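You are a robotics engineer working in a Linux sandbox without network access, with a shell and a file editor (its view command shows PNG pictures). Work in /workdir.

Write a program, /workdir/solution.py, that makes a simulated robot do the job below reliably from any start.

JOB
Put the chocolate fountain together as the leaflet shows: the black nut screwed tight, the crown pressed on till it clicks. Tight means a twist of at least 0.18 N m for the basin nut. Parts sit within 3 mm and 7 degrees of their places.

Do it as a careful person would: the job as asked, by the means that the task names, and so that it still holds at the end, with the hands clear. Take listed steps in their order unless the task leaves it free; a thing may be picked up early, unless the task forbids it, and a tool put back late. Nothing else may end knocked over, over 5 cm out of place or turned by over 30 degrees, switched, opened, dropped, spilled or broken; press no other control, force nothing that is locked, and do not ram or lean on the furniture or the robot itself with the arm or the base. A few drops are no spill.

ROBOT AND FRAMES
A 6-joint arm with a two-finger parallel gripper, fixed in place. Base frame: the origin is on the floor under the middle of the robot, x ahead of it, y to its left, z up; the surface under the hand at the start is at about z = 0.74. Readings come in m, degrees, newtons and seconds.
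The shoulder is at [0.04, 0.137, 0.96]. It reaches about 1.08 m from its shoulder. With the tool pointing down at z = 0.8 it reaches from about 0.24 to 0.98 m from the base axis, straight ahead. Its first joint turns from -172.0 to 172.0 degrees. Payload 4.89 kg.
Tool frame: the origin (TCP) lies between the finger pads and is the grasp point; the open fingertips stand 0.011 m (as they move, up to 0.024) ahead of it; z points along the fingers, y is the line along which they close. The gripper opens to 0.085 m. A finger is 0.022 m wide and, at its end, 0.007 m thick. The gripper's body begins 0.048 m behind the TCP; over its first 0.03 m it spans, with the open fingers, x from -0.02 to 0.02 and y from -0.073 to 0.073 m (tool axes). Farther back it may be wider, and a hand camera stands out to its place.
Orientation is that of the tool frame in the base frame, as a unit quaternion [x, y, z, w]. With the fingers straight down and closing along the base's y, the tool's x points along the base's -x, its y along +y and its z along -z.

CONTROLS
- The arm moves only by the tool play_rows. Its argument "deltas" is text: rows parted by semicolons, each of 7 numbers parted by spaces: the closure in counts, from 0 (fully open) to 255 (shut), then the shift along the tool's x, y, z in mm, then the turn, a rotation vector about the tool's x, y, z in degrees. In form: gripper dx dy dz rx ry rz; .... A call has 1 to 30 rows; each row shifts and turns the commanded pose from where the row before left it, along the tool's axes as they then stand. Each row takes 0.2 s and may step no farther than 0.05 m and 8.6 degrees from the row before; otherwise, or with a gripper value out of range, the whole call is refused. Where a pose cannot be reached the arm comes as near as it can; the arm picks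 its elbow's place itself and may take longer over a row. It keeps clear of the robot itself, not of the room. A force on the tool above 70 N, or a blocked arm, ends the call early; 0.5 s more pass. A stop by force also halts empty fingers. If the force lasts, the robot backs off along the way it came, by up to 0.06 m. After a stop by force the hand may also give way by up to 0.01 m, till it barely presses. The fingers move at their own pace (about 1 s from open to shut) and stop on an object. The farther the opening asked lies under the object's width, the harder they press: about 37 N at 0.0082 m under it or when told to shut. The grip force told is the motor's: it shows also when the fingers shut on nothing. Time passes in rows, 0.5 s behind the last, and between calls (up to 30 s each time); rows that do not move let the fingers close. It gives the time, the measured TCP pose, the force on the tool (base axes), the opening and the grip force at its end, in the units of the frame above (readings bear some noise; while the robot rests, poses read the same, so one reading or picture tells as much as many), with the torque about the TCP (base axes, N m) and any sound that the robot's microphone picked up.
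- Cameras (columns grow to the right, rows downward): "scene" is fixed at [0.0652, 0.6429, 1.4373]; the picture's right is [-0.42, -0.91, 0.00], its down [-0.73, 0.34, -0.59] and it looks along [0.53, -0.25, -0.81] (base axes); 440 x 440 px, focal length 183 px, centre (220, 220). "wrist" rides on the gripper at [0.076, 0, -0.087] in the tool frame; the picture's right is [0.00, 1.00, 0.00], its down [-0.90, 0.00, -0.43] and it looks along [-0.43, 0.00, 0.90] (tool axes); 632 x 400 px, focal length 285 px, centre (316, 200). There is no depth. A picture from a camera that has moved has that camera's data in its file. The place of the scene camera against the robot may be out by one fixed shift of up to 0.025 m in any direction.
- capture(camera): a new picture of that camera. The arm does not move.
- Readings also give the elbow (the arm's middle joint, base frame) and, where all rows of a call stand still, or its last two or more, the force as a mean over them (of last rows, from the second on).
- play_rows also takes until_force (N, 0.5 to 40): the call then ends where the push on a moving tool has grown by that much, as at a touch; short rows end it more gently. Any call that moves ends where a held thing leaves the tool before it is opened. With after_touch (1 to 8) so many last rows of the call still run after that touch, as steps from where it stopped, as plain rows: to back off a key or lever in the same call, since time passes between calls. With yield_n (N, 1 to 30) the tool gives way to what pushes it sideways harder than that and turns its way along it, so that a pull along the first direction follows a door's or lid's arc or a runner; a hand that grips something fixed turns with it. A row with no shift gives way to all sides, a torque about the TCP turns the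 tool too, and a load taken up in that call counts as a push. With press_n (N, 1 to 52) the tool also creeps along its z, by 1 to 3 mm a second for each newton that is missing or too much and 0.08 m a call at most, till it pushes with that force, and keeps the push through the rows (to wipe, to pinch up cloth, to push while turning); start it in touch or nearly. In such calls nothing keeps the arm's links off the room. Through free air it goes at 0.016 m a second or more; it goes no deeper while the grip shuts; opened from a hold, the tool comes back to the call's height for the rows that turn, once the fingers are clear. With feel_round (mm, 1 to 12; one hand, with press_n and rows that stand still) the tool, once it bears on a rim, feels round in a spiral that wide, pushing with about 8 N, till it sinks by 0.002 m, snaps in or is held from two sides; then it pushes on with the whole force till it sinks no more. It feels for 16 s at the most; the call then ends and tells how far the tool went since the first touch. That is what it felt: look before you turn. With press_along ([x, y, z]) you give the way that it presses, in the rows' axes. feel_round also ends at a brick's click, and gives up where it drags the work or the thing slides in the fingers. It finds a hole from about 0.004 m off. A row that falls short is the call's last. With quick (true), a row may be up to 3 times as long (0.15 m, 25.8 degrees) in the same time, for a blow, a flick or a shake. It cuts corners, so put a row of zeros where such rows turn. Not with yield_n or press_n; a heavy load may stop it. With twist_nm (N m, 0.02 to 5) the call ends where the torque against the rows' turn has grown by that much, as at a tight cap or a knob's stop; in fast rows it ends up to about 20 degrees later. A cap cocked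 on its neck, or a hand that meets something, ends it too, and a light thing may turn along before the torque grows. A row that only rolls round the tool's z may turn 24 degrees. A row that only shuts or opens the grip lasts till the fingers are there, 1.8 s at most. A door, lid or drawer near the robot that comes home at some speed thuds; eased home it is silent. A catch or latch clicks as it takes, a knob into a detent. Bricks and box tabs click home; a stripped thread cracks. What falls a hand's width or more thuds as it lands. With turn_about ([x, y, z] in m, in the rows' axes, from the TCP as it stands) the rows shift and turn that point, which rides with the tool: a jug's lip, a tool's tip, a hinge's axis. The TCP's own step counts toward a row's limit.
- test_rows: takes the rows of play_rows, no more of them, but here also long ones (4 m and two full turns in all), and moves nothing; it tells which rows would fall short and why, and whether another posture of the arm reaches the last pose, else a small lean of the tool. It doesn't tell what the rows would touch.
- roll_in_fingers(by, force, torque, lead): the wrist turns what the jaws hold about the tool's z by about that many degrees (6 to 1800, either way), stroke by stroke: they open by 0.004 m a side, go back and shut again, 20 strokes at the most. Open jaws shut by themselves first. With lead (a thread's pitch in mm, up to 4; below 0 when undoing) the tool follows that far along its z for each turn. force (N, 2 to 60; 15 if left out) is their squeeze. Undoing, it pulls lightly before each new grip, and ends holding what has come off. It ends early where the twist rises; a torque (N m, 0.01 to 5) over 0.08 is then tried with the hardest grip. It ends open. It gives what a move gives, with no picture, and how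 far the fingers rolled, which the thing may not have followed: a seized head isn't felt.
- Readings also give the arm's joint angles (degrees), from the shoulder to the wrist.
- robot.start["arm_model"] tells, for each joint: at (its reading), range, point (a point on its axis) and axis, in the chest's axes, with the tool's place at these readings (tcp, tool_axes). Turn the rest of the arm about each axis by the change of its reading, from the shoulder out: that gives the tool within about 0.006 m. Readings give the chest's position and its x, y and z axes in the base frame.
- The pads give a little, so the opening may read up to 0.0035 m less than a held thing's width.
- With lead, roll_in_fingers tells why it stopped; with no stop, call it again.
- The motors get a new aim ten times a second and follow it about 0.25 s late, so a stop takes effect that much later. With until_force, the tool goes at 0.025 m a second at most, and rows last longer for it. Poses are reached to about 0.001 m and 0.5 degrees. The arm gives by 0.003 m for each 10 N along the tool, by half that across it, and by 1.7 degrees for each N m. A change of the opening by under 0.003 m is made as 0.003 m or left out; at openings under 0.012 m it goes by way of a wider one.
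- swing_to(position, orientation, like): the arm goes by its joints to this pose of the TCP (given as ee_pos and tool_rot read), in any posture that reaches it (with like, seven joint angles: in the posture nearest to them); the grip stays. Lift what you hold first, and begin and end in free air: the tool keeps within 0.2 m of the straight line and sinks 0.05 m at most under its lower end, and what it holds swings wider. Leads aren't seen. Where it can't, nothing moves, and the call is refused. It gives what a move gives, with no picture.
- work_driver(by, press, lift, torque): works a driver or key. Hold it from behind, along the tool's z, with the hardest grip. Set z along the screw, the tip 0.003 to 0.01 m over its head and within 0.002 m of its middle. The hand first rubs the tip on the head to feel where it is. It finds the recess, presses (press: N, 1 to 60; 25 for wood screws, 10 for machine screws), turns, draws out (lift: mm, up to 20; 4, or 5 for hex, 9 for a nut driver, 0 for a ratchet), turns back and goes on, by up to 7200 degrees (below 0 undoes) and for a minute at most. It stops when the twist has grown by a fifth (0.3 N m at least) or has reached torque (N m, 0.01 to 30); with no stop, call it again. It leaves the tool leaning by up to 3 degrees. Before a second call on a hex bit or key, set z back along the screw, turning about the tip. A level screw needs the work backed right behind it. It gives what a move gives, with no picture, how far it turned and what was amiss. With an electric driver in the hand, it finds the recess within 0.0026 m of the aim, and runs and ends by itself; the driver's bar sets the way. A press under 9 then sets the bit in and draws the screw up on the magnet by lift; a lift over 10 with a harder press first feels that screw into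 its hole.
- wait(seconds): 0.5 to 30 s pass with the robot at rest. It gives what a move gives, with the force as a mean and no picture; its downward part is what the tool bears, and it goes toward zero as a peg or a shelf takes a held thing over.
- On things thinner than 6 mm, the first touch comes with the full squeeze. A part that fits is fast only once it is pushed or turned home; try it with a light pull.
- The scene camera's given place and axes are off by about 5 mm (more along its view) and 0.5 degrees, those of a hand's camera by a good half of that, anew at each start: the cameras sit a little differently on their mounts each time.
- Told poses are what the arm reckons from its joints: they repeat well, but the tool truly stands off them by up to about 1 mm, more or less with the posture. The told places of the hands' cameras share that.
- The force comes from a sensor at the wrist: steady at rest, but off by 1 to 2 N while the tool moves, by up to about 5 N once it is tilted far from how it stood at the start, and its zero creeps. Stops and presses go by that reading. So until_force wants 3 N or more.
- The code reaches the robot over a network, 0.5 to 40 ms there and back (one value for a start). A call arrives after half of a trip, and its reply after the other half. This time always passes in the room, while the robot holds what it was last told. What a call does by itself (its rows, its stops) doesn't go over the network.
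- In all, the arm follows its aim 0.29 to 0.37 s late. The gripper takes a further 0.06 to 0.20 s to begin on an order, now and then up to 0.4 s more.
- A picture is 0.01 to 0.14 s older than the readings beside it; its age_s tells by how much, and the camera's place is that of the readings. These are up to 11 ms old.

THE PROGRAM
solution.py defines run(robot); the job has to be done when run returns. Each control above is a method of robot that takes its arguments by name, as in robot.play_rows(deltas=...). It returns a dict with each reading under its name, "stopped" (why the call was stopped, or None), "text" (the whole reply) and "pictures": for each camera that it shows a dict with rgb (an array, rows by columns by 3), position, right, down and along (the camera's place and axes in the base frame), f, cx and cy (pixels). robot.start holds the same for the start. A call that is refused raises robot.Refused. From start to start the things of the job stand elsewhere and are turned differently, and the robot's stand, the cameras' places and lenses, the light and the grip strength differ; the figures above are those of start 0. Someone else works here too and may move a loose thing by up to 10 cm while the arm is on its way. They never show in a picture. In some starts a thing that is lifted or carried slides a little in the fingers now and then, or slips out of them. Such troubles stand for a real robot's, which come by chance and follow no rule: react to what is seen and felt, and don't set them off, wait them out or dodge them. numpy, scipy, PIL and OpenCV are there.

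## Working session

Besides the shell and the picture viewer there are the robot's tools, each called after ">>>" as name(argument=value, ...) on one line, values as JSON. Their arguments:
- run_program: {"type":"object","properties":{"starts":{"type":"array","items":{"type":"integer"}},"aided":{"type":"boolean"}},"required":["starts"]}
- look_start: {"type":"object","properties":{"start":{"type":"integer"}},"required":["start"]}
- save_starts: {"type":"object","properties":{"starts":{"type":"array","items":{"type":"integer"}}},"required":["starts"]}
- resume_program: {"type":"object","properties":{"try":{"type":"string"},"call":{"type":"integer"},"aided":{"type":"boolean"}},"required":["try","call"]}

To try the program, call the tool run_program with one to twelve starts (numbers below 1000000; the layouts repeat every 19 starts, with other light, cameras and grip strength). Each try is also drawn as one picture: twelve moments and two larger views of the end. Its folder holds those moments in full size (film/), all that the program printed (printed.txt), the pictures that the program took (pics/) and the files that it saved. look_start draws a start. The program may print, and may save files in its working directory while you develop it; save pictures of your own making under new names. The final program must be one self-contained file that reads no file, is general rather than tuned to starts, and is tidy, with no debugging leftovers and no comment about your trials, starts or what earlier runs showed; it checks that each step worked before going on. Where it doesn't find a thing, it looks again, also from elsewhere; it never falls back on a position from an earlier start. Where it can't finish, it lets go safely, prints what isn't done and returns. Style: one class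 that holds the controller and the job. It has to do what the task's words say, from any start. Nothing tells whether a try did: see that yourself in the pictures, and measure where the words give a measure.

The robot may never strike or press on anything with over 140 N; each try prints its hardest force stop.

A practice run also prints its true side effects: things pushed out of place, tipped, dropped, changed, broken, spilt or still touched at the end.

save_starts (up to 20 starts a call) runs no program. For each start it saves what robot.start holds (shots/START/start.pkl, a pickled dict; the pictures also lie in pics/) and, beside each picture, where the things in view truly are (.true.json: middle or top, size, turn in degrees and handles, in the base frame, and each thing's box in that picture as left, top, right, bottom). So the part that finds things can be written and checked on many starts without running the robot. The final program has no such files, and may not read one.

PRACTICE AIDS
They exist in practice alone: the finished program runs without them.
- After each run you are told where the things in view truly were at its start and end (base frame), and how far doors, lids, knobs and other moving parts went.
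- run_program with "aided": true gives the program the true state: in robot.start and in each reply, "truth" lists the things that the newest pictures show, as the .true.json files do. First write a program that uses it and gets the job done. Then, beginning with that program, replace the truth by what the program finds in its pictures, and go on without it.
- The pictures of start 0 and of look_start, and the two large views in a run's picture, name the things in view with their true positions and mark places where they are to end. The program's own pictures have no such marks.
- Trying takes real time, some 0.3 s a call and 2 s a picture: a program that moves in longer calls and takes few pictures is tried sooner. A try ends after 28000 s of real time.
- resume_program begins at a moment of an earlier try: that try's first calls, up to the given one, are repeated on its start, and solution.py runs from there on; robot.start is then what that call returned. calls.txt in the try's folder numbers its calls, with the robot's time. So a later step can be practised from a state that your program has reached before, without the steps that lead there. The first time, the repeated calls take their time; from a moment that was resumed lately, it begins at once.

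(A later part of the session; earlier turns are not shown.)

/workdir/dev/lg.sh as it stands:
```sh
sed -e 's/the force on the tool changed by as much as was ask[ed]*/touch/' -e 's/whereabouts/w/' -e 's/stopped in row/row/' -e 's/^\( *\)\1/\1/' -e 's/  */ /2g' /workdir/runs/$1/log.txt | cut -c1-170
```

>>> run_program(starts=[38,39,40,41,42,43,44,45,46,47,48,49], aided=true)

```text
start 38: the program ran to its end; ended at 608 s after 219 calls; force stops 0; side effects: none; picture: runs/024_start38/film.png
truly, at the start (base frame, m): fountain base middle [0.492, 0.537, 0.788], turned -12.0 degrees; fountain basin middle [0.223, 0.529, 0.761], turned -45.0 degrees; fountain tower middle [0.386, 0.692, 0.819], turned 11.0 degrees; white auger middle [0.809, 0.721, 0.835], turned -95.0 degrees; large fountain tier middle [0.766, 0.494, 0.761], turned 36.0 degrees; medium fountain tier middle [0.689, 0.673, 0.758], turned -81.0 degrees; small fountain tier middle [0.542, 0.691, 0.756], turned 176.0 degrees; basin nut middle [0.813, 0.632, 0.746], turned -145.0 degrees; fountain crown middle [0.182, 0.787, 0.756], turned -41.0 degrees
truly, at the end (base frame, m): fountain base middle [0.491, 0.536, 0.788], turned -18.0 degrees; fountain basin middle [0.493, 0.539, 0.836], turned -66.0 degrees; fountain tower middle [0.492, 0.538, 0.897], turned -5.0 degrees; white auger middle [0.492, 0.539, 0.908], turned -95.0 degrees; large fountain tier middle [0.492, 0.538, 0.869], turned 36.0 degrees; medium fountain tier middle [0.492, 0.538, 0.908], turned -141.0 degrees; small fountain tier middle [0.491, 0.538, 0.943], turned -166.0 degrees; fountain crown middle [0.492, 0.538, 0.982], turned -78.0 degrees
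truly, parts that move: pink box lid flap turns from 90 (shut) to 0 (open) degrees: 0 at the start, 0 to 0 on the way, 0 at the end; pink box left lid wing turns from 90 (shut) to 0 (open) degrees: 0 at the start, 0 to 0 on the way, 0 at the end; pink box lid turns from 90 (shut) to 0 (open) degrees: 0 at the start, 0 to 0 on the way, 0 at the end; pink box right lid wing turns from 90 (shut) to 0 (open) degrees: 0 at the start, 0 to 0 on the way, 0 at the end; pink box left back ear turns from 90 (shut) to 0 (open) degrees: 0 at the start, 0 to 0 on the way, 0 at the end; pink box back wall turns from 90 (shut) to 0 (open) degrees: -0 at the start, -0 to -0 on the way, -0 at the end
The basin is in place.
The nut is in place.
The tower is in place.
The auger is in place.
The large tier is in place.
The medium tier is in place.
The small tier is in place.
The crown is in place.
The fountain is together.

start 39: the program ran to its end; ended at 622 s after 237 calls; force stops 0; side effects: none; picture: runs/024_start39/film.png
truly, at the start (base frame, m): fountain base middle [0.755, -0.069, 0.788], turned -123.0 degrees; fountain basin middle [0.676, 0.134, 0.761], turned 128.0 degrees; fountain tower middle [0.828, 0.218, 0.819], turned -139.0 degrees; white auger middle [1.13, -0.068, 0.835], turned -136.0 degrees; large fountain tier middle [0.867, -0.229, 0.761], turned 15.0 degrees; medium fountain tier middle [0.95, -0.023, 0.758], turned -144.0 degrees; small fountain tier middle [0.794, 0.355, 0.756], turned -144.0 degrees; basin nut middle [1.057, -0.129, 0.746], turned -168.0 degrees; fountain crown middle [0.827, 0.063, 0.756], turned -14.0 degrees; pink box lid flap middle [0.389, 0.233, 0.741], turned to 0.0 degrees (shut 90.0, open 0.0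); pink box left lid wing middle [0.387, 0.372, 0.741], turned to 0.0 degrees (shut 90.0, open 0.0); pink box lid middle [0.316, 0.306, 0.741], turned to 0.0 degrees (shut 90.0, open 0.0); pink box right lid wing middle [0.25, 0.235, 0.741], turned to 0.0 degrees (shut 90.0, open 0.0)
truly, at the end (base frame, m): fountain base middle [0.754, -0.069, 0.788], turned -128.0 degrees; fountain basin middle [0.757, -0.072, 0.836], turned 112.0 degrees; fountain tower middle [0.756, -0.071, 0.897], turned -162.0 degrees; white auger middle [0.757, -0.071, 0.908], turned -150.0 degrees; large fountain tier middle [0.756, -0.071, 0.869], turned -14.0 degrees; medium fountain tier middle [0.757, -0.071, 0.907], turned -77.0 degrees; small fountain tier middle [0.757, -0.071, 0.943], turned -149.0 degrees; fountain crown middle [0.756, -0.071, 0.982], turned 33.0 degrees
truly, parts that move: pink box lid flap turns from 90 (shut) to 0 (open) degrees: 0 at the start, 0 to 0 on the way, 0 at the end; pink box left lid wing turns from 90 (shut) to 0 (open) degrees: 0 at the start, 0 to 0 on the way, 0 at the end; pink box lid turns from 90 (shut) to 0 (open) degrees: 0 at the start, 0 to 0 on the way, 0 at the end; pink box right lid wing turns from 90 (shut) to 0 (open) degrees: 0 at the start, 0 to 0 on the way, 0 at the end; pink box left back ear turns from 90 (shut) to 0 (open) degrees: 0 at the start, 0 to 0 on the way, 0 at the end; pink box back wall turns from 90 (shut) to 0 (open) degrees: -0 at the start, -0 to -0 on the way, -0 at the end
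The basin is in place.
The nut is in place.
The tower is in place.
The auger is in place.
The large tier is in place.
The medium tier is in place.
Trouble: the small tier slipped out of the fingers.
The small tier is in place.
The crown is in place.
The fountain is together.

start 40: the program ran to its end; ended at 613 s after 223 calls; force stops 0; side effects: none; picture: runs/024_start40/film.png
truly, at the start (base frame, m): fountain base middle [0.555, 0.533, 0.788], turned -5.0 degrees; fountain basin middle [0.342, 0.505, 0.761], turned -18.0 degrees; fountain tower middle [0.356, 0.662, 0.819], turned -64.0 degrees; white auger middle [0.806, 0.686, 0.835], turned -62.0 degrees; large fountain tier middle [0.744, 0.517, 0.761], turned -111.0 degrees; medium fountain tier middle [0.666, 0.71, 0.758], turned -98.0 degrees; small fountain tier middle [0.531, 0.711, 0.756], turned -43.0 degrees; basin nut middle [0.567, 0.391, 0.746], turned 109.0 degrees; fountain crown middle [0.27, 0.774, 0.756], turned -18.0 degrees; pink box left lid wing middle [-0.039, 0.487, 0.741], turned to 0.0 degrees (shut 90.0, open 0.0); pink box left back ear middle [-0.15, 0.497, 0.741], turned to 0.0 degrees (shut 90.0, open 0.0); box leaflet middle [-0.26, 0.709, 0.873], turned 0.0 degrees; pink box lid flap middle [0.06, 0.39, 0.741], turned to 0.0 degrees (shut 90.0, open 0.0); pink box lid middle [-0.042, 0.39, 0.741], turned to 0.0 degrees (shut 90.0, open 0.0); pink box back wall middle [-0.149, 0.39, 0.741], turned to -0.0 degrees (shut 90.0, open 0.0)
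truly, at the end (base frame, m): fountain base middle [0.554, 0.533, 0.788], turned -13.0 degrees; fountain basin middle [0.555, 0.536, 0.836], turned -40.0 degrees; fountain tower middle [0.556, 0.536, 0.897], turned -79.0 degrees; white auger middle [0.555, 0.536, 0.908], turned -62.0 degrees; large fountain tier middle [0.556, 0.536, 0.869], turned -141.0 degrees; medium fountain tier middle [0.557, 0.536, 0.907], turned -172.0 degrees; small fountain tier middle [0.556, 0.536, 0.942], turned 40.0 degrees; fountain crown middle [0.556, 0.536, 0.982], turned -48.0 degrees
truly, parts that move: pink box left lid wing turns from 90 (shut) to 0 (open) degrees: 0 at the start, 0 to 0 on the way, 0 at the end; pink box left back ear turns from 90 (shut) to 0 (open) degrees: 0 at the start, 0 to 0 on the way, 0 at the end; pink box lid flap turns from 90 (shut) to 0 (open) degrees: 0 at the start, 0 to 0 on the way, 0 at the end; pink box lid turns from 90 (shut) to 0 (open) degrees: 0 at the start, 0 to 0 on the way, 0 at the end; pink box back wall turns from 90 (shut) to 0 (open) degrees: -0 at the start, -0 to -0 on the way, -0 at the end; pink box right lid wing turns from 90 (shut) to 0 (open) degrees: 0 at the start, 0 to 0 on the way, 0 at the end; pink box left side turns from 90 (shut) to 0 (open) degrees: 0 at the start, 0 to 0 on the way, 0 at the end; pink box front wall turns from 90 (shut) to 0 (open) degrees: -0 at the start, -0 to -0 on the way, -0 at the end
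The basin is in place.
The nut is in place.
The tower is in place.
The auger is in place.
The large tier is in place.
The medium tier is in place.
The small tier is in place.
The crown is in place.
The fountain is together.

start 41: the program ran to its end; ended at 602 s after 221 calls; force stops 0; side effects: none; picture: runs/024_start41/film.png
truly, at the start (base frame, m): fountain base middle [0.47, 0.525, 0.788], turned 3.0 degrees; fountain basin middle [0.245, 0.456, 0.761], turned 99.0 degrees; fountain tower middle [0.238, 0.873, 0.819], turned -166.0 degrees; white auger middle [0.756, 0.656, 0.835], turned -104.0 degrees; large fountain tier middle [0.729, 0.49, 0.761], turned -41.0 degrees; medium fountain tier middle [0.612, 0.667, 0.758], turned -87.0 degrees; small fountain tier middle [0.448, 0.69, 0.756], turned -122.0 degrees; basin nut middle [0.584, 0.415, 0.746], turned -119.0 degrees; fountain crown middle [0.322, 0.669, 0.756], turned 131.0 degrees; fountain leaflet middle [0.512, 0.886, 0.873], turned -2.0 degrees
truly, at the end (base frame, m): fountain base middle [0.469, 0.525, 0.788], turned -4.0 degrees; fountain basin middle [0.47, 0.528, 0.836], turned 72.0 degrees; fountain tower middle [0.469, 0.528, 0.897], turned 170.0 degrees; white auger middle [0.468, 0.528, 0.908], turned -103.0 degrees; large fountain tier middle [0.469, 0.528, 0.869], turned -44.0 degrees; medium fountain tier middle [0.469, 0.528, 0.907], turned -160.0 degrees; small fountain tier middle [0.469, 0.528, 0.943], turned -115.0 degrees; fountain crown middle [0.469, 0.528, 0.982], turned 109.0 degrees
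truly, parts that move: pink box lid flap turns from 90 (shut) to 0 (open) degrees: 0 at the start, 0 to 0 on the way, 0 at the end; pink box left lid wing turns from 90 (shut) to 0 (open) degrees: 0 at the start, 0 to 0 on the way, 0 at the end; pink box lid turns from 90 (shut) to 0 (open) degrees: 0 at the start, 0 to 0 on the way, 0 at the end; pink box left back ear turns from 90 (shut) to 0 (open) degrees: 0 at the start, 0 to 0 on the way, 0 at the end; pink box back wall turns from 90 (shut) to 0 (open) degrees: -0 at the start, -0 to -0 on the way, -0 at the end
The basin is in place.
The nut is in place.
The tower is in place.
The auger is in place.
The large tier is in place.
The medium tier is in place.
The small tier is in place.
The crown is in place.
The fountain is together.

start 42: the program ran to its end; ended at 597 s after 219 calls; force stops 0; side effects: none; picture: runs/024_start42/film.png
truly, at the start (base frame, m): fountain base middle [0.543, 0.44, 0.788], turned 137.0 degrees; fountain basin middle [0.294, 0.412, 0.761], turned -41.0 degrees; fountain tower middle [0.318, 0.678, 0.819], turned 151.0 degrees; white auger middle [0.786, 0.736, 0.835], turned -86.0 degrees; large fountain tier middle [0.815, 0.591, 0.761], turned -103.0 degrees; medium fountain tier middle [0.626, 0.631, 0.758], turned -89.0 degrees; small fountain tier middle [0.458, 0.66, 0.756], turned 23.0 degrees; basin nut middle [0.685, 0.507, 0.746], turned -163.0 degrees; fountain crown middle [0.192, 0.725, 0.756], turned -173.0 degrees; pink box lid flap middle [0.06, 0.39, 0.741], turned to 0.0 degrees (shut 90.0, open 0.0); pink box left lid wing middle [-0.039, 0.487, 0.741], turned to 0.0 degrees (shut 90.0, open 0.0)
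truly, at the end (base frame, m): fountain base middle [0.543, 0.44, 0.788], turned 137.0 degrees; fountain basin middle [0.541, 0.438, 0.836], turned -65.0 degrees; fountain tower middle [0.541, 0.438, 0.897], turned 121.0 degrees; white auger middle [0.541, 0.437, 0.908], turned -92.0 degrees; large fountain tier middle [0.541, 0.438, 0.869], turned -155.0 degrees; medium fountain tier middle [0.541, 0.437, 0.908], turned -18.0 degrees; small fountain tier middle [0.541, 0.438, 0.943], turned 15.0 degrees; fountain crown middle [0.541, 0.438, 0.982], turned 149.0 degrees
truly, parts that move: pink box lid flap turns from 90 (shut) to 0 (open) degrees: 0 at the start, 0 to 0 on the way, 0 at the end; pink box left lid wing turns from 90 (shut) to 0 (open) degrees: 0 at the start, 0 to 0 on the way, 0 at the end; pink box lid turns from 90 (shut) to 0 (open) degrees: 0 at the start, 0 to 0 on the way, 0 at the end; pink box right lid wing turns from 90 (shut) to 0 (open) degrees: 0 at the start, 0 to 0 on the way, 0 at the end
The basin is in place.
The nut is in place.
The tower is in place.
The auger is in place.
The large tier is in place.
The medium tier is in place.
The small tier is in place.
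The crown is in place.
The fountain is together.

start 43: the program ran to its end; ended at 638 s after 222 calls; force stops 0; side effects: none; picture: runs/024_start43/film.png
truly, at the start (base frame, m): fountain base middle [0.383, 0.553, 0.788], turned 1.0 degrees; fountain basin middle [0.134, 0.558, 0.761], turned -120.0 degrees; fountain tower middle [0.052, 0.796, 0.819], turned -43.0 degrees; white auger middle [0.592, 0.679, 0.835], turned -70.0 degrees; large fountain tier middle [0.576, 0.471, 0.761], turned -4.0 degrees; medium fountain tier middle [0.473, 0.708, 0.758], turned -86.0 degrees; small fountain tier middle [0.326, 0.717, 0.756], turned -96.0 degrees; basin nut middle [0.686, 0.726, 0.746], turned -64.0 degrees; fountain crown middle [0.14, 0.728, 0.756], turned -86.0 degrees
truly, at the end (base frame, m): fountain base middle [0.382, 0.552, 0.788], turned 0.0 degrees; fountain basin middle [0.383, 0.555, 0.836], turned -147.0 degrees; fountain tower middle [0.381, 0.554, 0.897], turned -81.0 degrees; white auger middle [0.382, 0.555, 0.908], turned -70.0 degrees; large fountain tier middle [0.381, 0.555, 0.869], turned 3.0 degrees; medium fountain tier middle [0.381, 0.554, 0.908], turned -12.0 degrees; small fountain tier middle [0.381, 0.555, 0.943], turned -150.0 degrees; fountain crown middle [0.381, 0.554, 0.982], turned -117.0 degrees
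truly, parts that move: pink box lid flap turns from 90 (shut) to 0 (open) degrees: 0 at the start, 0 to 0 on the way, 0 at the end; pink box left lid wing turns from 90 (shut) to 0 (open) degrees: 0 at the start, 0 to 0 on the way, 0 at the end; pink box lid turns from 90 (shut) to 0 (open) degrees: 0 at the start, 0 to 0 on the way, 0 at the end; pink box right lid wing turns from 90 (shut) to 0 (open) degrees: 0 at the start, 0 to 0 on the way, 0 at the end; pink box left back ear turns from 90 (shut) to 0 (open) degrees: 0 at the start, 0 to 0 on the way, 0 at the end; pink box back wall turns from 90 (shut) to 0 (open) degrees: -0 at the start, -0 to -0 on the way, -0 at the end
The basin is in place.
The nut is in place.
The tower is in place.
The auger is in place.
The large tier is in place.
The medium tier is in place.
The small tier is in place.
The crown is in place.
The fountain is together.

start 44: the program ran to its end; ended at 631 s after 234 calls; force stops 0; side effects: none; picture: runs/024_start44/film.png
truly, at the start (base frame, m): fountain base middle [0.392, 0.601, 0.788], turned -179.0 degrees; fountain basin middle [0.176, 0.618, 0.761], turned 178.0 degrees; fountain tower middle [0.509, 0.591, 0.819], turned -15.0 degrees; white auger middle [0.724, 0.742, 0.835], turned -98.0 degrees; large fountain tier middle [0.705, 0.593, 0.761], turned -160.0 degrees; medium fountain tier middle [0.518, 0.745, 0.758], turned -88.0 degrees; small fountain tier middle [0.32, 0.747, 0.756], turned 2.0 degrees; basin nut middle [0.593, 0.446, 0.746], turned -32.0 degrees; fountain crown middle [0.111, 0.798, 0.756], turned -114.0 degrees; pink box left lid wing middle [-0.139, 0.537, 0.741], turned to 0.0 degrees (shut 90.0, open 0.0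); pink box lid flap middle [-0.04, 0.44, 0.741], turned to 0.0 degrees (shut 90.0, open 0.0); pink box lid middle [-0.142, 0.44, 0.741], turned to 0.0 degrees (shut 90.0, open 0.0); pink box left back ear middle [-0.25, 0.547, 0.741], turned to 0.0 degrees (shut 90.0, open 0.0); pink box back wall middle [-0.249, 0.44, 0.741], turned to -0.0 degrees (shut 90.0, open 0.0); box leaflet middle [-0.36, 0.759, 0.873], turned 0.0 degrees; pink box right lid wing middle [-0.139, 0.343, 0.741], turned to 0.0 degrees (shut 90.0, open 0.0)
truly, at the end (base frame, m): fountain base middle [0.392, 0.601, 0.788], turned 175.0 degrees; fountain basin middle [0.393, 0.598, 0.836], turned 156.0 degrees; fountain tower middle [0.392, 0.598, 0.897], turned 37.0 degrees; white auger middle [0.391, 0.597, 0.908], turned -83.0 degrees; large fountain tier middle [0.392, 0.598, 0.869], turned -152.0 degrees; medium fountain tier middle [0.392, 0.598, 0.908], turned -156.0 degrees; small fountain tier middle [0.392, 0.598, 0.942], turned 99.0 degrees; fountain crown middle [0.392, 0.598, 0.982], turned -137.0 degrees
truly, parts that move: pink box left lid wing turns from 90 (shut) to 0 (open) degrees: 0 at the start, 0 to 0 on the way, 0 at the end; pink box lid flap turns from 90 (shut) to 0 (open) degrees: 0 at the start, 0 to 0 on the way, 0 at the end; pink box lid turns from 90 (shut) to 0 (open) degrees: 0 at the start, 0 to 0 on the way, 0 at the end; pink box left back ear turns from 90 (shut) to 0 (open) degrees: 0 at the start, 0 to 0 on the way, 0 at the end; pink box back wall turns from 90 (shut) to 0 (open) degrees: -0 at the start, -0 to -0 on the way, -0 at the end; pink box right lid wing turns from 90 (shut) to 0 (open) degrees: 0 at the start, 0 to 0 on the way, 0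 at the end; pink box right back ear turns from 90 (shut) to 0 (open) degrees: 0 at the start, 0 to 0 on the way, 0 at the end; pink box right side turns from 90 (shut) to 0 (open) degrees: -0 at the start, -0 to -0 on the way, -0 at the end
The basin is in place.
The nut is in place.
The tower is in place.
The auger is in place.
The large tier is in place.
The medium tier is in place.
The small tier is in place.
The crown is in place.
The fountain is together.

start 45: the program ran to its end; ended at 611 s after 236 calls; force stops 0; side effects: none; picture: runs/024_start45/film.png
truly, at the start (base frame, m): fountain base middle [0.483, 0.542, 0.788], turned 126.0 degrees; fountain basin middle [0.193, 0.504, 0.761], turned -173.0 degrees; fountain tower middle [0.183, 0.843, 0.819], turned 58.0 degrees; white auger middle [0.669, 0.704, 0.835], turned -113.0 degrees; large fountain tier middle [0.693, 0.566, 0.761], turned -87.0 degrees; medium fountain tier middle [0.534, 0.713, 0.758], turned 8.0 degrees; small fountain tier middle [0.205, 0.672, 0.756], turned -160.0 degrees; basin nut middle [0.566, 0.323, 0.746], turned 79.0 degrees; fountain crown middle [0.032, 0.628, 0.756], turned -128.0 degrees; pink box lid flap middle [-0.04, 0.39, 0.741], turned to 0.0 degrees (shut 90.0, open 0.0)
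truly, at the end (base frame, m): fountain base middle [0.483, 0.542, 0.788], turned 120.0 degrees; fountain basin middle [0.48, 0.54, 0.836], turned 167.0 degrees; fountain tower middle [0.481, 0.541, 0.897], turned 21.0 degrees; white auger middle [0.479, 0.54, 0.908], turned -124.0 degrees; large fountain tier middle [0.481, 0.541, 0.869], turned -117.0 degrees; medium fountain tier middle [0.48, 0.541, 0.908], turned 68.0 degrees; small fountain tier middle [0.481, 0.541, 0.942], turned 170.0 degrees; fountain crown middle [0.481, 0.541, 0.982], turned -179.0 degrees
truly, parts that move: pink box lid flap turns from 90 (shut) to 0 (open) degrees: 0 at the start, 0 to 0 on the way, 0 at the end; pink box left lid wing turns from 90 (shut) to 0 (open) degrees: 0 at the start, 0 to 0 on the way, 0 at the end; pink box lid turns from 90 (shut) to 0 (open) degrees: 0 at the start, 0 to 0 on the way, 0 at the end; pink box right lid wing turns from 90 (shut) to 0 (open) degrees: 0 at the start, 0 to 0 on the way, 0 at the end; pink box left back ear turns from 90 (shut) to 0 (open) degrees: 0 at the start, 0 to 0 on the way, 0 at the end; pink box back wall turns from 90 (shut) to 0 (open) degrees: -0 at the start, -0 to -0 on the way, -0 at the end
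The basin is in place.
The nut is in place.
The tower is in place.
The auger is in place.
The large tier is in place.
The medium tier is in place.
Trouble: the small tier slipped out of the fingers.
The small tier is in place.
The crown is in place.
The fountain is together.

start 46: the program ran to its end; ended at 685 s after 290 calls; force stops 0; side effects: none; picture: runs/024_start46/film.png
truly, at the start (base frame, m): fountain base middle [0.405, 0.542, 0.788], turned -12.0 degrees; fountain basin middle [0.171, 0.453, 0.761], turned -63.0 degrees; fountain tower middle [0.265, 0.631, 0.819], turned 117.0 degrees; white auger middle [0.713, 0.678, 0.835], turned -71.0 degrees; large fountain tier middle [0.672, 0.43, 0.761], turned -151.0 degrees; medium fountain tier middle [0.584, 0.661, 0.758], turned -85.0 degrees; small fountain tier middle [0.4, 0.721, 0.756], turned -114.0 degrees; fountain crown middle [0.11, 0.724, 0.756], turned 172.0 degrees; pink box left lid wing middle [-0.139, 0.487, 0.741], turned to 0.0 degrees (shut 90.0, open 0.0); box leaflet middle [-0.36, 0.709, 0.873], turned 0.0 degrees; pink box left back ear middle [-0.25, 0.497, 0.741], turned to 0.0 degrees (shut 90.0, open 0.0); pink box lid middle [-0.142, 0.39, 0.741], turned to 0.0 degrees (shut 90.0, open 0.0); pink box lid flap middle [-0.04, 0.39, 0.741], turned to 0.0 degrees (shut 90.0, open 0.0); pink box back wall middle [-0.249, 0.39, 0.741], turned to -0.0 degrees (shut 90.0, open 0.0)
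truly, at the end (base frame, m): fountain base middle [0.401, 0.537, 0.788], turned -15.0 degrees; fountain basin middle [0.402, 0.54, 0.836], turned -93.0 degrees; fountain tower middle [0.401, 0.54, 0.897], turned 102.0 degrees; white auger middle [0.401, 0.54, 0.908], turned -63.0 degrees; large fountain tier middle [0.401, 0.54, 0.869], turned -124.0 degrees; medium fountain tier middle [0.401, 0.54, 0.907], turned -141.0 degrees; small fountain tier middle [0.401, 0.54, 0.942], turned 102.0 degrees; fountain crown middle [0.401, 0.54, 0.982], turned 142.0 degrees
truly, parts that move: pink box left lid wing turns from 90 (shut) to 0 (open) degrees: 0 at the start, 0 to 0 on the way, 0 at the end; pink box left back ear turns from 90 (shut) to 0 (open) degrees: 0 at the start, 0 to 0 on the way, 0 at the end; pink box lid turns from 90 (shut) to 0 (open) degrees: 0 at the start, 0 to 0 on the way, 0 at the end; pink box lid flap turns from 90 (shut) to 0 (open) degrees: 0 at the start, 0 to 0 on the way, 0 at the end; pink box back wall turns from 90 (shut) to 0 (open) degrees: -0 at the start, -0 to -0 on the way, -0 at the end; pink box right lid wing turns from 90 (shut) to 0 (open) degrees: 0 at the start, 0 to 0 on the way, 0 at the end; pink box right back ear turns from 90 (shut) to 0 (open) degrees: 0 at the start, 0 to 0 on the way, 0 at the end; pink box left side turns from 90 (shut) to 0 (open) degrees: 0 at the start, 0 to 0 on the way, 0 at the end
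The basin is in place.
The nut is in place.
The tower is in place.
The auger is in place.
The large tier is in place.
The medium tier is in place.
The small tier is in place.
The crown is in place.
The fountain is together.

start 47: the program ran to its end; ended at 611 s after 221 calls; force stops 0; side effects: none; picture: runs/024_start47/film.png
truly, at the start (base frame, m): fountain base middle [0.468, 0.503, 0.788], turned 10.0 degrees; fountain basin middle [0.221, 0.48, 0.761], turned -57.0 degrees; fountain tower middle [0.251, 0.655, 0.819], turned -52.0 degrees; white auger middle [0.695, 0.721, 0.835], turned -100.0 degrees; large fountain tier middle [0.742, 0.572, 0.761], turned 167.0 degrees; medium fountain tier middle [0.584, 0.689, 0.758], turned -85.0 degrees; small fountain tier middle [0.457, 0.726, 0.756], turned -107.0 degrees; basin nut middle [0.618, 0.511, 0.746], turned 130.0 degrees; fountain crown middle [0.1, 0.67, 0.756], turned -46.0 degrees; pink box lid flap middle [0.01, 0.39, 0.741], turned to 0.0 degrees (shut 90.0, open 0.0)
truly, at the end (base frame, m): fountain base middle [0.467, 0.503, 0.788], turned 8.0 degrees; fountain basin middle [0.467, 0.507, 0.836], turned -78.0 degrees; fountain tower middle [0.467, 0.506, 0.897], turned -74.0 degrees; white auger middle [0.467, 0.506, 0.908], turned -100.0 degrees; large fountain tier middle [0.468, 0.506, 0.869], turned 140.0 degrees; medium fountain tier middle [0.467, 0.506, 0.907], turned -160.0 degrees; small fountain tier middle [0.468, 0.506, 0.943], turned -40.0 degrees; fountain crown middle [0.467, 0.506, 0.982], turned -84.0 degrees
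truly, parts that move: pink box lid flap turns from 90 (shut) to 0 (open) degrees: 0 at the start, 0 to 0 on the way, 0 at the end; pink box left lid wing turns from 90 (shut) to 0 (open) degrees: 0 at the start, 0 to 0 on the way, 0 at the end; pink box lid turns from 90 (shut) to 0 (open) degrees: 0 at the start, 0 to 0 on the way, 0 at the end; pink box right lid wing turns from 90 (shut) to 0 (open) degrees: 0 at the start, 0 to 0 on the way, 0 at the end; pink box left back ear turns from 90 (shut) to 0 (open) degrees: 0 at the start, 0 to 0 on the way, 0 at the end; pink box back wall turns from 90 (shut) to 0 (open) degrees: -0 at the start, -0 to -0 on the way, -0 at the end; pink box right back ear turns from 90 (shut) to 0 (open) degrees: 0 at the start, 0 to 0 on the way, 0 at the end
The basin is in place.
The nut is in place.
The tower is in place.
The auger is in place.
The large tier is in place.
The medium tier is in place.
The small tier is in place.
The crown is in place.
The fountain is together.

start 48: the program ran to its end; ended at 620 s after 223 calls; force stops 0; side effects: none; picture: runs/024_start48/film.png
truly, at the start (base frame, m): fountain base middle [0.376, 0.485, 0.788], turned 11.0 degrees; fountain basin middle [0.152, 0.427, 0.761], turned 132.0 degrees; fountain tower middle [0.107, 0.695, 0.819], turned -55.0 degrees; large fountain tier middle [0.636, 0.484, 0.761], turned 14.0 degrees; medium fountain tier middle [0.474, 0.672, 0.758], turned -114.0 degrees; small fountain tier middle [0.334, 0.634, 0.756], turned -75.0 degrees; fountain crown middle [0.23, 0.619, 0.756], turned 122.0 degrees; pink box lid flap middle [-0.09, 0.39, 0.741], turned to 0.0 degrees (shut 90.0, open 0.0); pink box lid middle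 [-0.192, 0.39, 0.741], turned to 0.0 degrees (shut 90.0, open 0.0); pink box left lid wing middle [-0.189, 0.487, 0.741], turned to 0.0 degrees (shut 90.0, open 0.0); pink box right lid wing middle [-0.189, 0.293, 0.741], turned to 0.0 degrees (shut 90.0, open 0.0); pink box back wall middle [-0.299, 0.39, 0.741], turned to -0.0 degrees (shut 90.0, open 0.0); pink box left back ear middle [-0.3, 0.497, 0.741], turned to 0.0 degrees (shut 90.0, open 0.0)
truly, at the end (base frame, m): fountain base middle [0.375, 0.485, 0.788], turned 10.0 degrees; fountain basin middle [0.374, 0.488, 0.836], turned 104.0 degrees; fountain tower middle [0.375, 0.489, 0.897], turned -85.0 degrees; white auger middle [0.375, 0.488, 0.908], turned -91.0 degrees; large fountain tier middle [0.375, 0.489, 0.869], turned 5.0 degrees; medium fountain tier middle [0.375, 0.489, 0.908], turned 163.0 degrees; small fountain tier middle [0.375, 0.489, 0.942], turned 67.0 degrees; fountain crown middle [0.375, 0.489, 0.982], turned 107.0 degrees
truly, parts that move: pink box lid flap turns from 90 (shut) to 0 (open) degrees: 0 at the start, 0 to 0 on the way, 0 at the end; pink box lid turns from 90 (shut) to 0 (open) degrees: 0 at the start, 0 to 0 on the way, 0 at the end; pink box left lid wing turns from 90 (shut) to 0 (open) degrees: 0 at the start, 0 to 0 on the way, 0 at the end; pink box right lid wing turns from 90 (shut) to 0 (open) degrees: 0 at the start, 0 to 0 on the way, 0 at the end; pink box back wall turns from 90 (shut) to 0 (open) degrees: -0 at the start, -0 to -0 on the way, -0 at the end; pink box left back ear turns from 90 (shut) to 0 (open) degrees: 0 at the start, 0 to 0 on the way, 0 at the end; pink box right back ear turns from 90 (shut) to 0 (open) degrees: 0 at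 the start, 0 to 0 on the way, 0 at the end; pink box left side turns from 90 (shut) to 0 (open) degrees: 0 at the start, 0 to 0 on the way, 0 at the end
The basin is in place.
The nut is in place.
The tower is in place.
The auger is in place.
The large tier is in place.
The medium tier is in place.
The small tier is in place.
The crown is in place.
The fountain is together.

start 49: the program ran to its end; ended at 445 s after 185 calls; force stops 0; side effects: none; picture: runs/024_start49/film.png
truly, at the start (base frame, m): fountain base middle [0.442, 0.509, 0.788], turned -158.0 degrees; fountain basin middle [0.2, 0.492, 0.761], turned -103.0 degrees; fountain tower middle [0.204, 0.645, 0.819], turned 38.0 degrees; white auger middle [0.675, 0.712, 0.835], turned -73.0 degrees; large fountain tier middle [0.692, 0.58, 0.761], turned -171.0 degrees; medium fountain tier middle [0.518, 0.698, 0.758], turned 146.0 degrees; small fountain tier middle [0.373, 0.7, 0.756], turned -86.0 degrees; basin nut middle [0.472, 0.33, 0.746], turned -180.0 degrees; fountain crown middle [0.123, 0.762, 0.756], turned 25.0 degrees
truly, at the end (base frame, m): fountain base middle [0.442, 0.509, 0.788], turned -164.0 degrees; fountain basin middle [0.444, 0.506, 0.836], turned -130.0 degrees; fountain tower middle [0.324, 0.75, 0.761], turned -64.0 degrees; white auger middle [0.675, 0.712, 0.835], turned -73.0 degrees; large fountain tier middle [0.692, 0.58, 0.761], turned -171.0 degrees; medium fountain tier middle [0.518, 0.698, 0.758], turned 146.0 degrees; small fountain tier middle [0.386, 0.691, 0.756], turned -90.0 degrees; basin nut middle [0.443, 0.506, 0.824], turned 159.0 degrees; fountain crown middle [0.123, 0.762, 0.756], turned 25.0 degrees
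truly, parts that move: pink box lid flap turns from 90 (shut) to 0 (open) degrees: 0 at the start, 0 to 0 on the way, 0 at the end; pink box left lid wing turns from 90 (shut) to 0 (open) degrees: 0 at the start, 0 to 0 on the way, 0 at the end; pink box lid turns from 90 (shut) to 0 (open) degrees: 0 at the start, 0 to 0 on the way, 0 at the end; pink box right lid wing turns from 90 (shut) to 0 (open) degrees: 0 at the start, 0 to 0 on the way, 0 at the end
The basin is in place.
The nut is in place.
Trouble: the tower slipped out of the fingers.
Trouble: the tower slipped out of the fingers.
Trouble: the tower slipped out of the fingers.
Trouble: the tower could not be taken.
Trouble: no room to take the tower.
Trouble: no room to take the tower.
Trouble: no room to take the tower.
Trouble: no room to take the tower.
Trouble: no room to take the tower.
Trouble: no room to take the tower.
Trouble: no room to take the tower.
Trouble: no room to take the tower.
Trouble: no room to take the tower.
Trouble: no room to take the tower.
Trouble: the tower would not go on.
Not done: tower, auger, large tier, medium tier, small tier, crown.
```

```bash
cd /workdir; python3 dev/odd.py 024 | grep -v "no room" | cut -c1-175; bash dev/lg.sh 024_start49 | sed -n '/install tower/,$p' | grep -v "no room" | head -90
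```

```text
024_start38 END c219 t608 [' 8
 [auger] w p41 base there 0.67/564 err[ 0.1 -0.6 1.2] | g0.32 d0.0 a0.0 rel[ 0.1 0.6 -0.8] err[ 0.1 -0.2 -0.6] tilt 0/0
024_start39 END c237 t622 [' 8
 [small] ! c184 row 7: the held thing left the tool; the commanded pose is F [0.5, 1.0, -0.9] Tz -0.02 gap 0.0033
 [small] EXC put_on RuntimeError('the small tier slipped out of the fingers')
 [small] EXC install RuntimeError('the small tier slipped out of the fingers')
 [small] find_lost small tier c184 t485
 [small] search small tier c186 t489
 [small] locate p60 small tier True err[-0.1 -0.8 0.5] tilt 0/0
 [small] w p64 base there 0.68/524 err[-1.1 -0.3 0.4] | g0.78 d2.7 a1.1 rel[39.4 -0. 84.4] err[-1.8 0. -1.1] tilt 1/1 (3.0s)
024_start40 END c223 t613 [' 8
 [auger] w p42 base there 0.33/63 err[ 2.6 -0.4 -0.6] | g0.67 d0.2 a0.1 rel[ 0.3 0.6 171.9] err[ 0.1 -0. -1.7] tilt 0/0
 [auger] w p43 base there 0.61/568 err[ 2.4 -0.1 -0.6] | g0.37 d0.0 a0.0 rel[ 0.2 0.7 -0.6] err[ 1.4 0.4 -2.2] tilt 0/1
024_start41 END c221 t602 [' 8

024_start42 END c219 t597 [' 8
 [auger] w p41 base there 0.71/547 err[-0.2 -0.5 1. ] | g0.42 d0.0 a0.0 rel[1.9 0.1 0.8] err[1. 0.6 0.8] tilt 0/0
024_start43 END c222 t638 [' 8
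 [auger] w p41 base there 0.60/542 err[1.6 0.3 0.6] | g0.36 d0.0 a0.0 rel[-0.9 -0.4 -0.6] err[ 1.1 -0. -1. ] tilt 0/0
024_start44 END c234 t631 [' 8
 [nut] ! c68 row 4: touch F [-0.3, -0.1, 1.6] Tz 0.02 gap 0.0338
 [nut] ! c71 row 4: touch F [0.5, 0.3, 0.4] Tz 0.02 gap 0.0338
 [nut] ! c74 row 7: touch F [0.0, 1.2, 1.1] Tz 0.03 gap 0.0338
 [auger] w p46 base there 0.69/558 err[-0.1 -0. 0.5] | g0.36 d0.0 a0.0 rel[ 0. 0.4 -0.8] err[ 0. 0.5 -1.3] tilt 0/0
024_start45 END c236 t611 [' 8
 [small] ! c183 row 6: the held thing left the tool; the commanded pose is F [0.3, -0.9, 0.0] Tz 0.03 gap 0.0248
 [small] EXC pick RuntimeError('the small tier slipped out of the fingers')
 [small] EXC install RuntimeError('the small tier slipped out of the fingers')
 [small] find_lost small tier c183 t468
 [small] search small tier c185 t471
 [small] locate p60 small tier True err[-0.1 0. 0.9] tilt 0/0
024_start46 END c290 t685 [' 8
 [nut] ! c68 row 4: touch F [0.5, -0.7, -0.3] Tz -0.01 gap 0.0326
 [nut] ! c71 row 4: touch F [0.3, 0.0, -0.2] Tz -0.04 gap 0.0326
 [nut] ! c74 row 3: touch F [-0.4, -0.3, 0.9] Tz -0.03 gap 0.0326
 [nut] -> False
 [nut] ! c86 row 7: touch F [-0.6, -0.3, 0.2] Tz -0.03 gap 0.0326
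 [nut] w p33 base there 0.81/505 err[-0. -0.4 -0.3] | g0.50 d14.8 a0.1 rel[ 7.8 6.4 -10.3] err[ 7.4 6. -10.7] tilt 0/0
 [nut] -> False
 [nut] w p34 base there 0.81/460 err[ 0.5 0.1 -0.2] | g0.61 d21.9 a3.6 rel[-7.5 -5.6 45.6] err[-0.7 -1.9 3.2] tilt 3/1
 [nut] w p35 base there 0.81/499 err[0.7 0.1 0. ] | g0.61 d4.2 a3.1 rel[ 1.4 0.9 24.4] err[ 0.9 0.2 -0.7] tilt 3/2
 [nut] w p36 base there 0.80/518 err[ 0.2 -0.7 0. ] | g0.50 d17.6 a1.8 rel[ 8.7 9.5 -12.6] err[ 8.4 8.6 -12.7] tilt 2/0
 [nut] -> False
 [nut] -> False
 [nut] set_down c96 t180
 [nut] ! c101 row 13: touch F [-0.1, -0.8, 1.5] Tz -0.04 gap 0.0326
 [nut] -> False
 [nut] w p44 base there 0.82/497 err[ 0.3 -0. -0.1] | g0.50 d10.9 a2.1 rel[ 5.3 5.5 -7.9] err[ 5.3 5.5 -8.1] tilt 2/0
 [nut] -> False
 [nut] w p45 base there 0.80/460 err[ 0.7 -0.5 -0.3] | g0.62 d14.2 a4.2 rel[-5.6 -5.7 38.3] err[-0.5 -1.7 1.8] tilt 4/2
 [nut] w p47 base there 0.86/454 err[ 0.7 -0.6 -0.2] | g0.57 d2.7 a1.6 rel[ 0.8 0.4 10.4] err[ 0.2 -0.1 -1. ] tilt 1/2
 [nut] ! c131 row 7: touch F [-0.5, -0.4, 0.0] Tz -0.05 gap 0.0333
 [nut] w p48 base there 0.84/475 err[ 0.5 -0.4 -0.3] | g0.42 d0.7 a0.3 rel[-0.7 -0.3 0.7] err[-0.5 -0.7 0.3] tilt 1/0
024_start47 END c221 t611 [' 8
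 [auger] w p41 base there 0.69/555 err[ 0.6 0.4 -1. ] | g0.38 d0.0 a0.0 rel[0.7 0.6 2. ] err[ 0.8 1.3 -0. ] tilt 0/0
024_start48 END c223 t620 [' 8
 [auger] w p43 base there 0.67/579 err[-0.1 0.1 -1.5] | g0.39 d0.0 a0.0 rel[0.7 0.7 1. ] err[ 0. 0.3 -1.5] tilt 0/0
024_start49 END c185 t445 [' 2
 [nut] ! c64 row 4: touch F [-0.1, 0.2, -0.3] Tz -0.01 gap 0.0328
 [nut] ! c67 row 7: touch F [0.0, 1.1, 0.4] Tz 0.02 gap 0.0328
 [tower] ! c99 row 6: the held thing left the tool; the commanded pose is thud F [-0.7, 0.1, -0.9] Tz 0.01 gap 0.0
 [tower] EXC put_on RuntimeError('the tower slipped out of the fingers')
 [tower] EXC install RuntimeError('the tower slipped out of the fingers')
 [tower] find_lost tower c99 t284
 [tower] search tower c101 t287
 [tower] locate p34 small tier True err[-0.3 -0.2 0.5] tilt 0/0
 [tower] locate p36 tower True err[-0.9 -0.2 0. ] tilt 95/95 (4.0s)
 [tower] locate p38 tower True err[-0.6 0.1 0. ] tilt 95/95
 [tower] ! c118 row 4: touch F [2.5, 0.8, -1.2] Tz 0.12 gap 0.0412
 [tower] ! c127 row 5: touch F [2.6, 0.7, -1.8] Tz 0.12 gap 0.0412
 [tower] ! c131 row 3: the held thing left the tool; the commanded pose is F [2.6, 1.0, -1.6] Tz 0.13 gap 0.0
 [tower] EXC pick RuntimeError('the tower slipped out of the fingers')
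 [tower] EXC install RuntimeError('the tower slipped out of the fingers')
 [tower] find_lost tower c131 t338
 [tower] search tower c133 t341
 [tower] locate p46 tower True err[-3. 3. -0.] tilt 95/95
 [tower] locate p48 tower True err[ 0.1 -0.2 -0. ] tilt 95/95
 [tower] ! c152 row 6: the held thing left the tool; the commanded pose is F [2.8, 0.9, -1.5] Tz 0.13 gap 0.0
 [tower] EXC pick RuntimeError('the tower slipped out of the fingers')
 [tower] EXC install RuntimeError('the tower slipped out of the fingers')
 [tower] find_lost tower c152 t376
 [tower] search tower c154 t379
 [tower] locate p53 tower True err[-0.6 -0.4 1. ] tilt 95/95
 [tower] locate p55 tower True err[-0.6 0.2 0.1] tilt 95/95
 [tower] EXC pick RuntimeError('the tower could not be taken')
 [tower] EXC install RuntimeError('the tower could not be taken')
 [tower] find_lost tower c174 t417
 [tower] search tower c176 t420
 [tower] locate p60 tower True err[-0.8 -0.5 2. ] tilt 95/95
 [tower] locate p62 tower True err[-0.5 0. -0.1] tilt 95/95
install tower c87 t260
 pick tower c87 t260
  plan_pick lean 0 spare 20 
  w p31 tower there 0.69/334 err[ 0.1 0.5 -1.5] 
  w p32 tower there 0.68/332 err[ 0.3 0.3 -1.5] 
  w p33 tower there 0.72/414 err[ 0.2 0.4 -1.3] 
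 put_on tower c98 t278
   ! c99 row 6: the held thing left the tool; the commanded pose is thud F [-0.7, 0.1, -0.9] Tz 0.01 gap 0.0
  EXC put_on RuntimeError('the tower slipped out of the fingers')
 EXC install RuntimeError('the tower slipped out of the fingers')
install tower c99 t284
 find_lost tower c99 t284
  search tower c101 t287
   locate p34 small tier True err[-0.3 -0.2 0.5] tilt 0/0 
   locate p36 tower True err[-0.9 -0.2 0. ] tilt 95/95 (4.0s)
   locate p38 tower True err[-0.6 0.1 0. ] tilt 95/95 
   -> True
 pick tower c111 t310
  plan_pick lean 70 spare 10 
  w p39 tower there 0.52/324 err[-0.2 -0.1 1. ] 
  w p40 tower there 0.53/325 err[-0.2 -0.2 1. ] 
   ! c118 row 4: touch F [2.5, 0.8, -1.2] Tz 0.12 gap 0.0412
  w p41 tower there 0.56/348 err[-0.4 -0. 1. ] 
  plan_pick lean 70 spare 10 
  w p42 tower there 0.55/324 err[-0.3 -0. 1. ] 
  w p43 tower there 0.52/321 err[-0.3 -0.2 0.9] 
   ! c127 row 5: touch F [2.6, 0.7, -1.8] Tz 0.12 gap 0.0412
  w p44 tower there 0.59/333 err[-0.1 -0.3 1.1] 
   ! c131 row 3: the held thing left the tool; the commanded pose is F [2.6, 1.0, -1.6] Tz 0.13 gap 0.0
  EXC pick RuntimeError('the tower slipped out of the fingers')
 EXC install RuntimeError('the tower slipped out of the fingers')
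install tower c131 t338
 find_lost tower c131 t338
  search tower c133 t341
   locate p46 tower True err[-3. 3. -0.] tilt 95/95 
   locate p48 tower True err[ 0.1 -0.2 -0. ] tilt 95/95 
   -> True
 pick tower c141 t357
  plan_pick lean 70 spare 10 
  w p49 tower there 0.53/326 err[-0.2 -0.4 0.9] 
  w p50 tower there 0.53/326 err[-0.1 -0.4 0.9] 
  w p51 tower there 0.58/335 err[ 0.3 -0.1 1.1] 
   ! c152 row 6: the held thing left the tool; the commanded pose is F [2.8, 0.9, -1.5] Tz 0.13 gap 0.0
  EXC pick RuntimeError('the tower slipped out of the fingers')
 EXC install RuntimeError('the tower slipped out of the fingers')
install tower c152 t376
 find_lost tower c152 t376
  search tower c154 t379
   locate p53 tower True err[-0.6 -0.4 1. ] tilt 95/95 
   locate p55 tower True err[-0.6 0.2 0.1] tilt 95/95 
   -> True
 pick tower c162 t395
  plan_pick lean 63 spare 10 
  w p56 tower there 0.53/320 err[-1. 0.4 0.2] 
  w p57 tower there 0.54/320 err[-0.5 0.6 0.1] 
  w p58 tower there 0.61/366 err[-0.3 0.1 0.9] 
  EXC pick RuntimeError('the tower could not be taken')
 EXC install RuntimeError('the tower could not be taken')
install tower c174 t417
 find_lost tower c174 t417
  search tower c176 t420
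   locate p60 tower True err[-0.8 -0.5 2. ] tilt 95/95 
   locate p62 tower True err[-0.5 0. -0.1] tilt 95/95 
   -> True
 pick tower c184 t436
install tower c184 t436
 pick tower c184 t436
install tower c184 t436
 pick tower c184 t436
install tower c184 t436
 pick tower c184 t436
install tower c184 t436
 pick tower c184 t436
install tower c184 t436
 pick tower c184 t436
install tower c184 t436
 pick tower c184 t436
install tower c184 t436
 pick tower c184 t436
install tower c184 t436
 pick tower c184 t436
install tower c184 t436
 pick tower c184 t436
withdraw c184 t436
END c185 t445 ['basin', 'nut']
```

```bash
cd /workdir; cat dev/show.py; OMP_NUM_THREADS=1 python3 dev/show.py 024_start49 36 37 41 44 51 62
```

```text
exec(open('/workdir/dev/vis.py').read())
# usage: show.py RUN N[:thing] ...   (draws held + stack of thing)
run=sys.argv[1]; ims=[]
for a in sys.argv[2:]:
    n,_,name=a.partition(':'); name=name or 'base'
    d=pickle.load(open(f'/workdir/runs/{run}/p{int(n):03d}.pkl','rb'))
    v=make_view(d['pic'],d['pose'],d['opening'],d['mount'])
    T={k:Body(k,p) for k,p in d['things'].items()}
    b=[moved(Body(*d['held']),d['pose'])] if d['held'] else []
    ref=[T[k] for k in T if k.startswith(name)]
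    st=[x for x in T.values() if ref and apart(x,ref[0])<0.02]
    im=draw(v,(b+st) if name!='none' else [],[x for x in T.values() if x.name not in [y.name for y in st]],sc=2)
    im=cv2.resize(im,None,fx=.75,fy=.75,interpolation=cv2.INTER_AREA)
    cv2.putText(im,a,(10,30),0,1,(255,255,0),2); ims.append(im)
sheet(ims,2)
```

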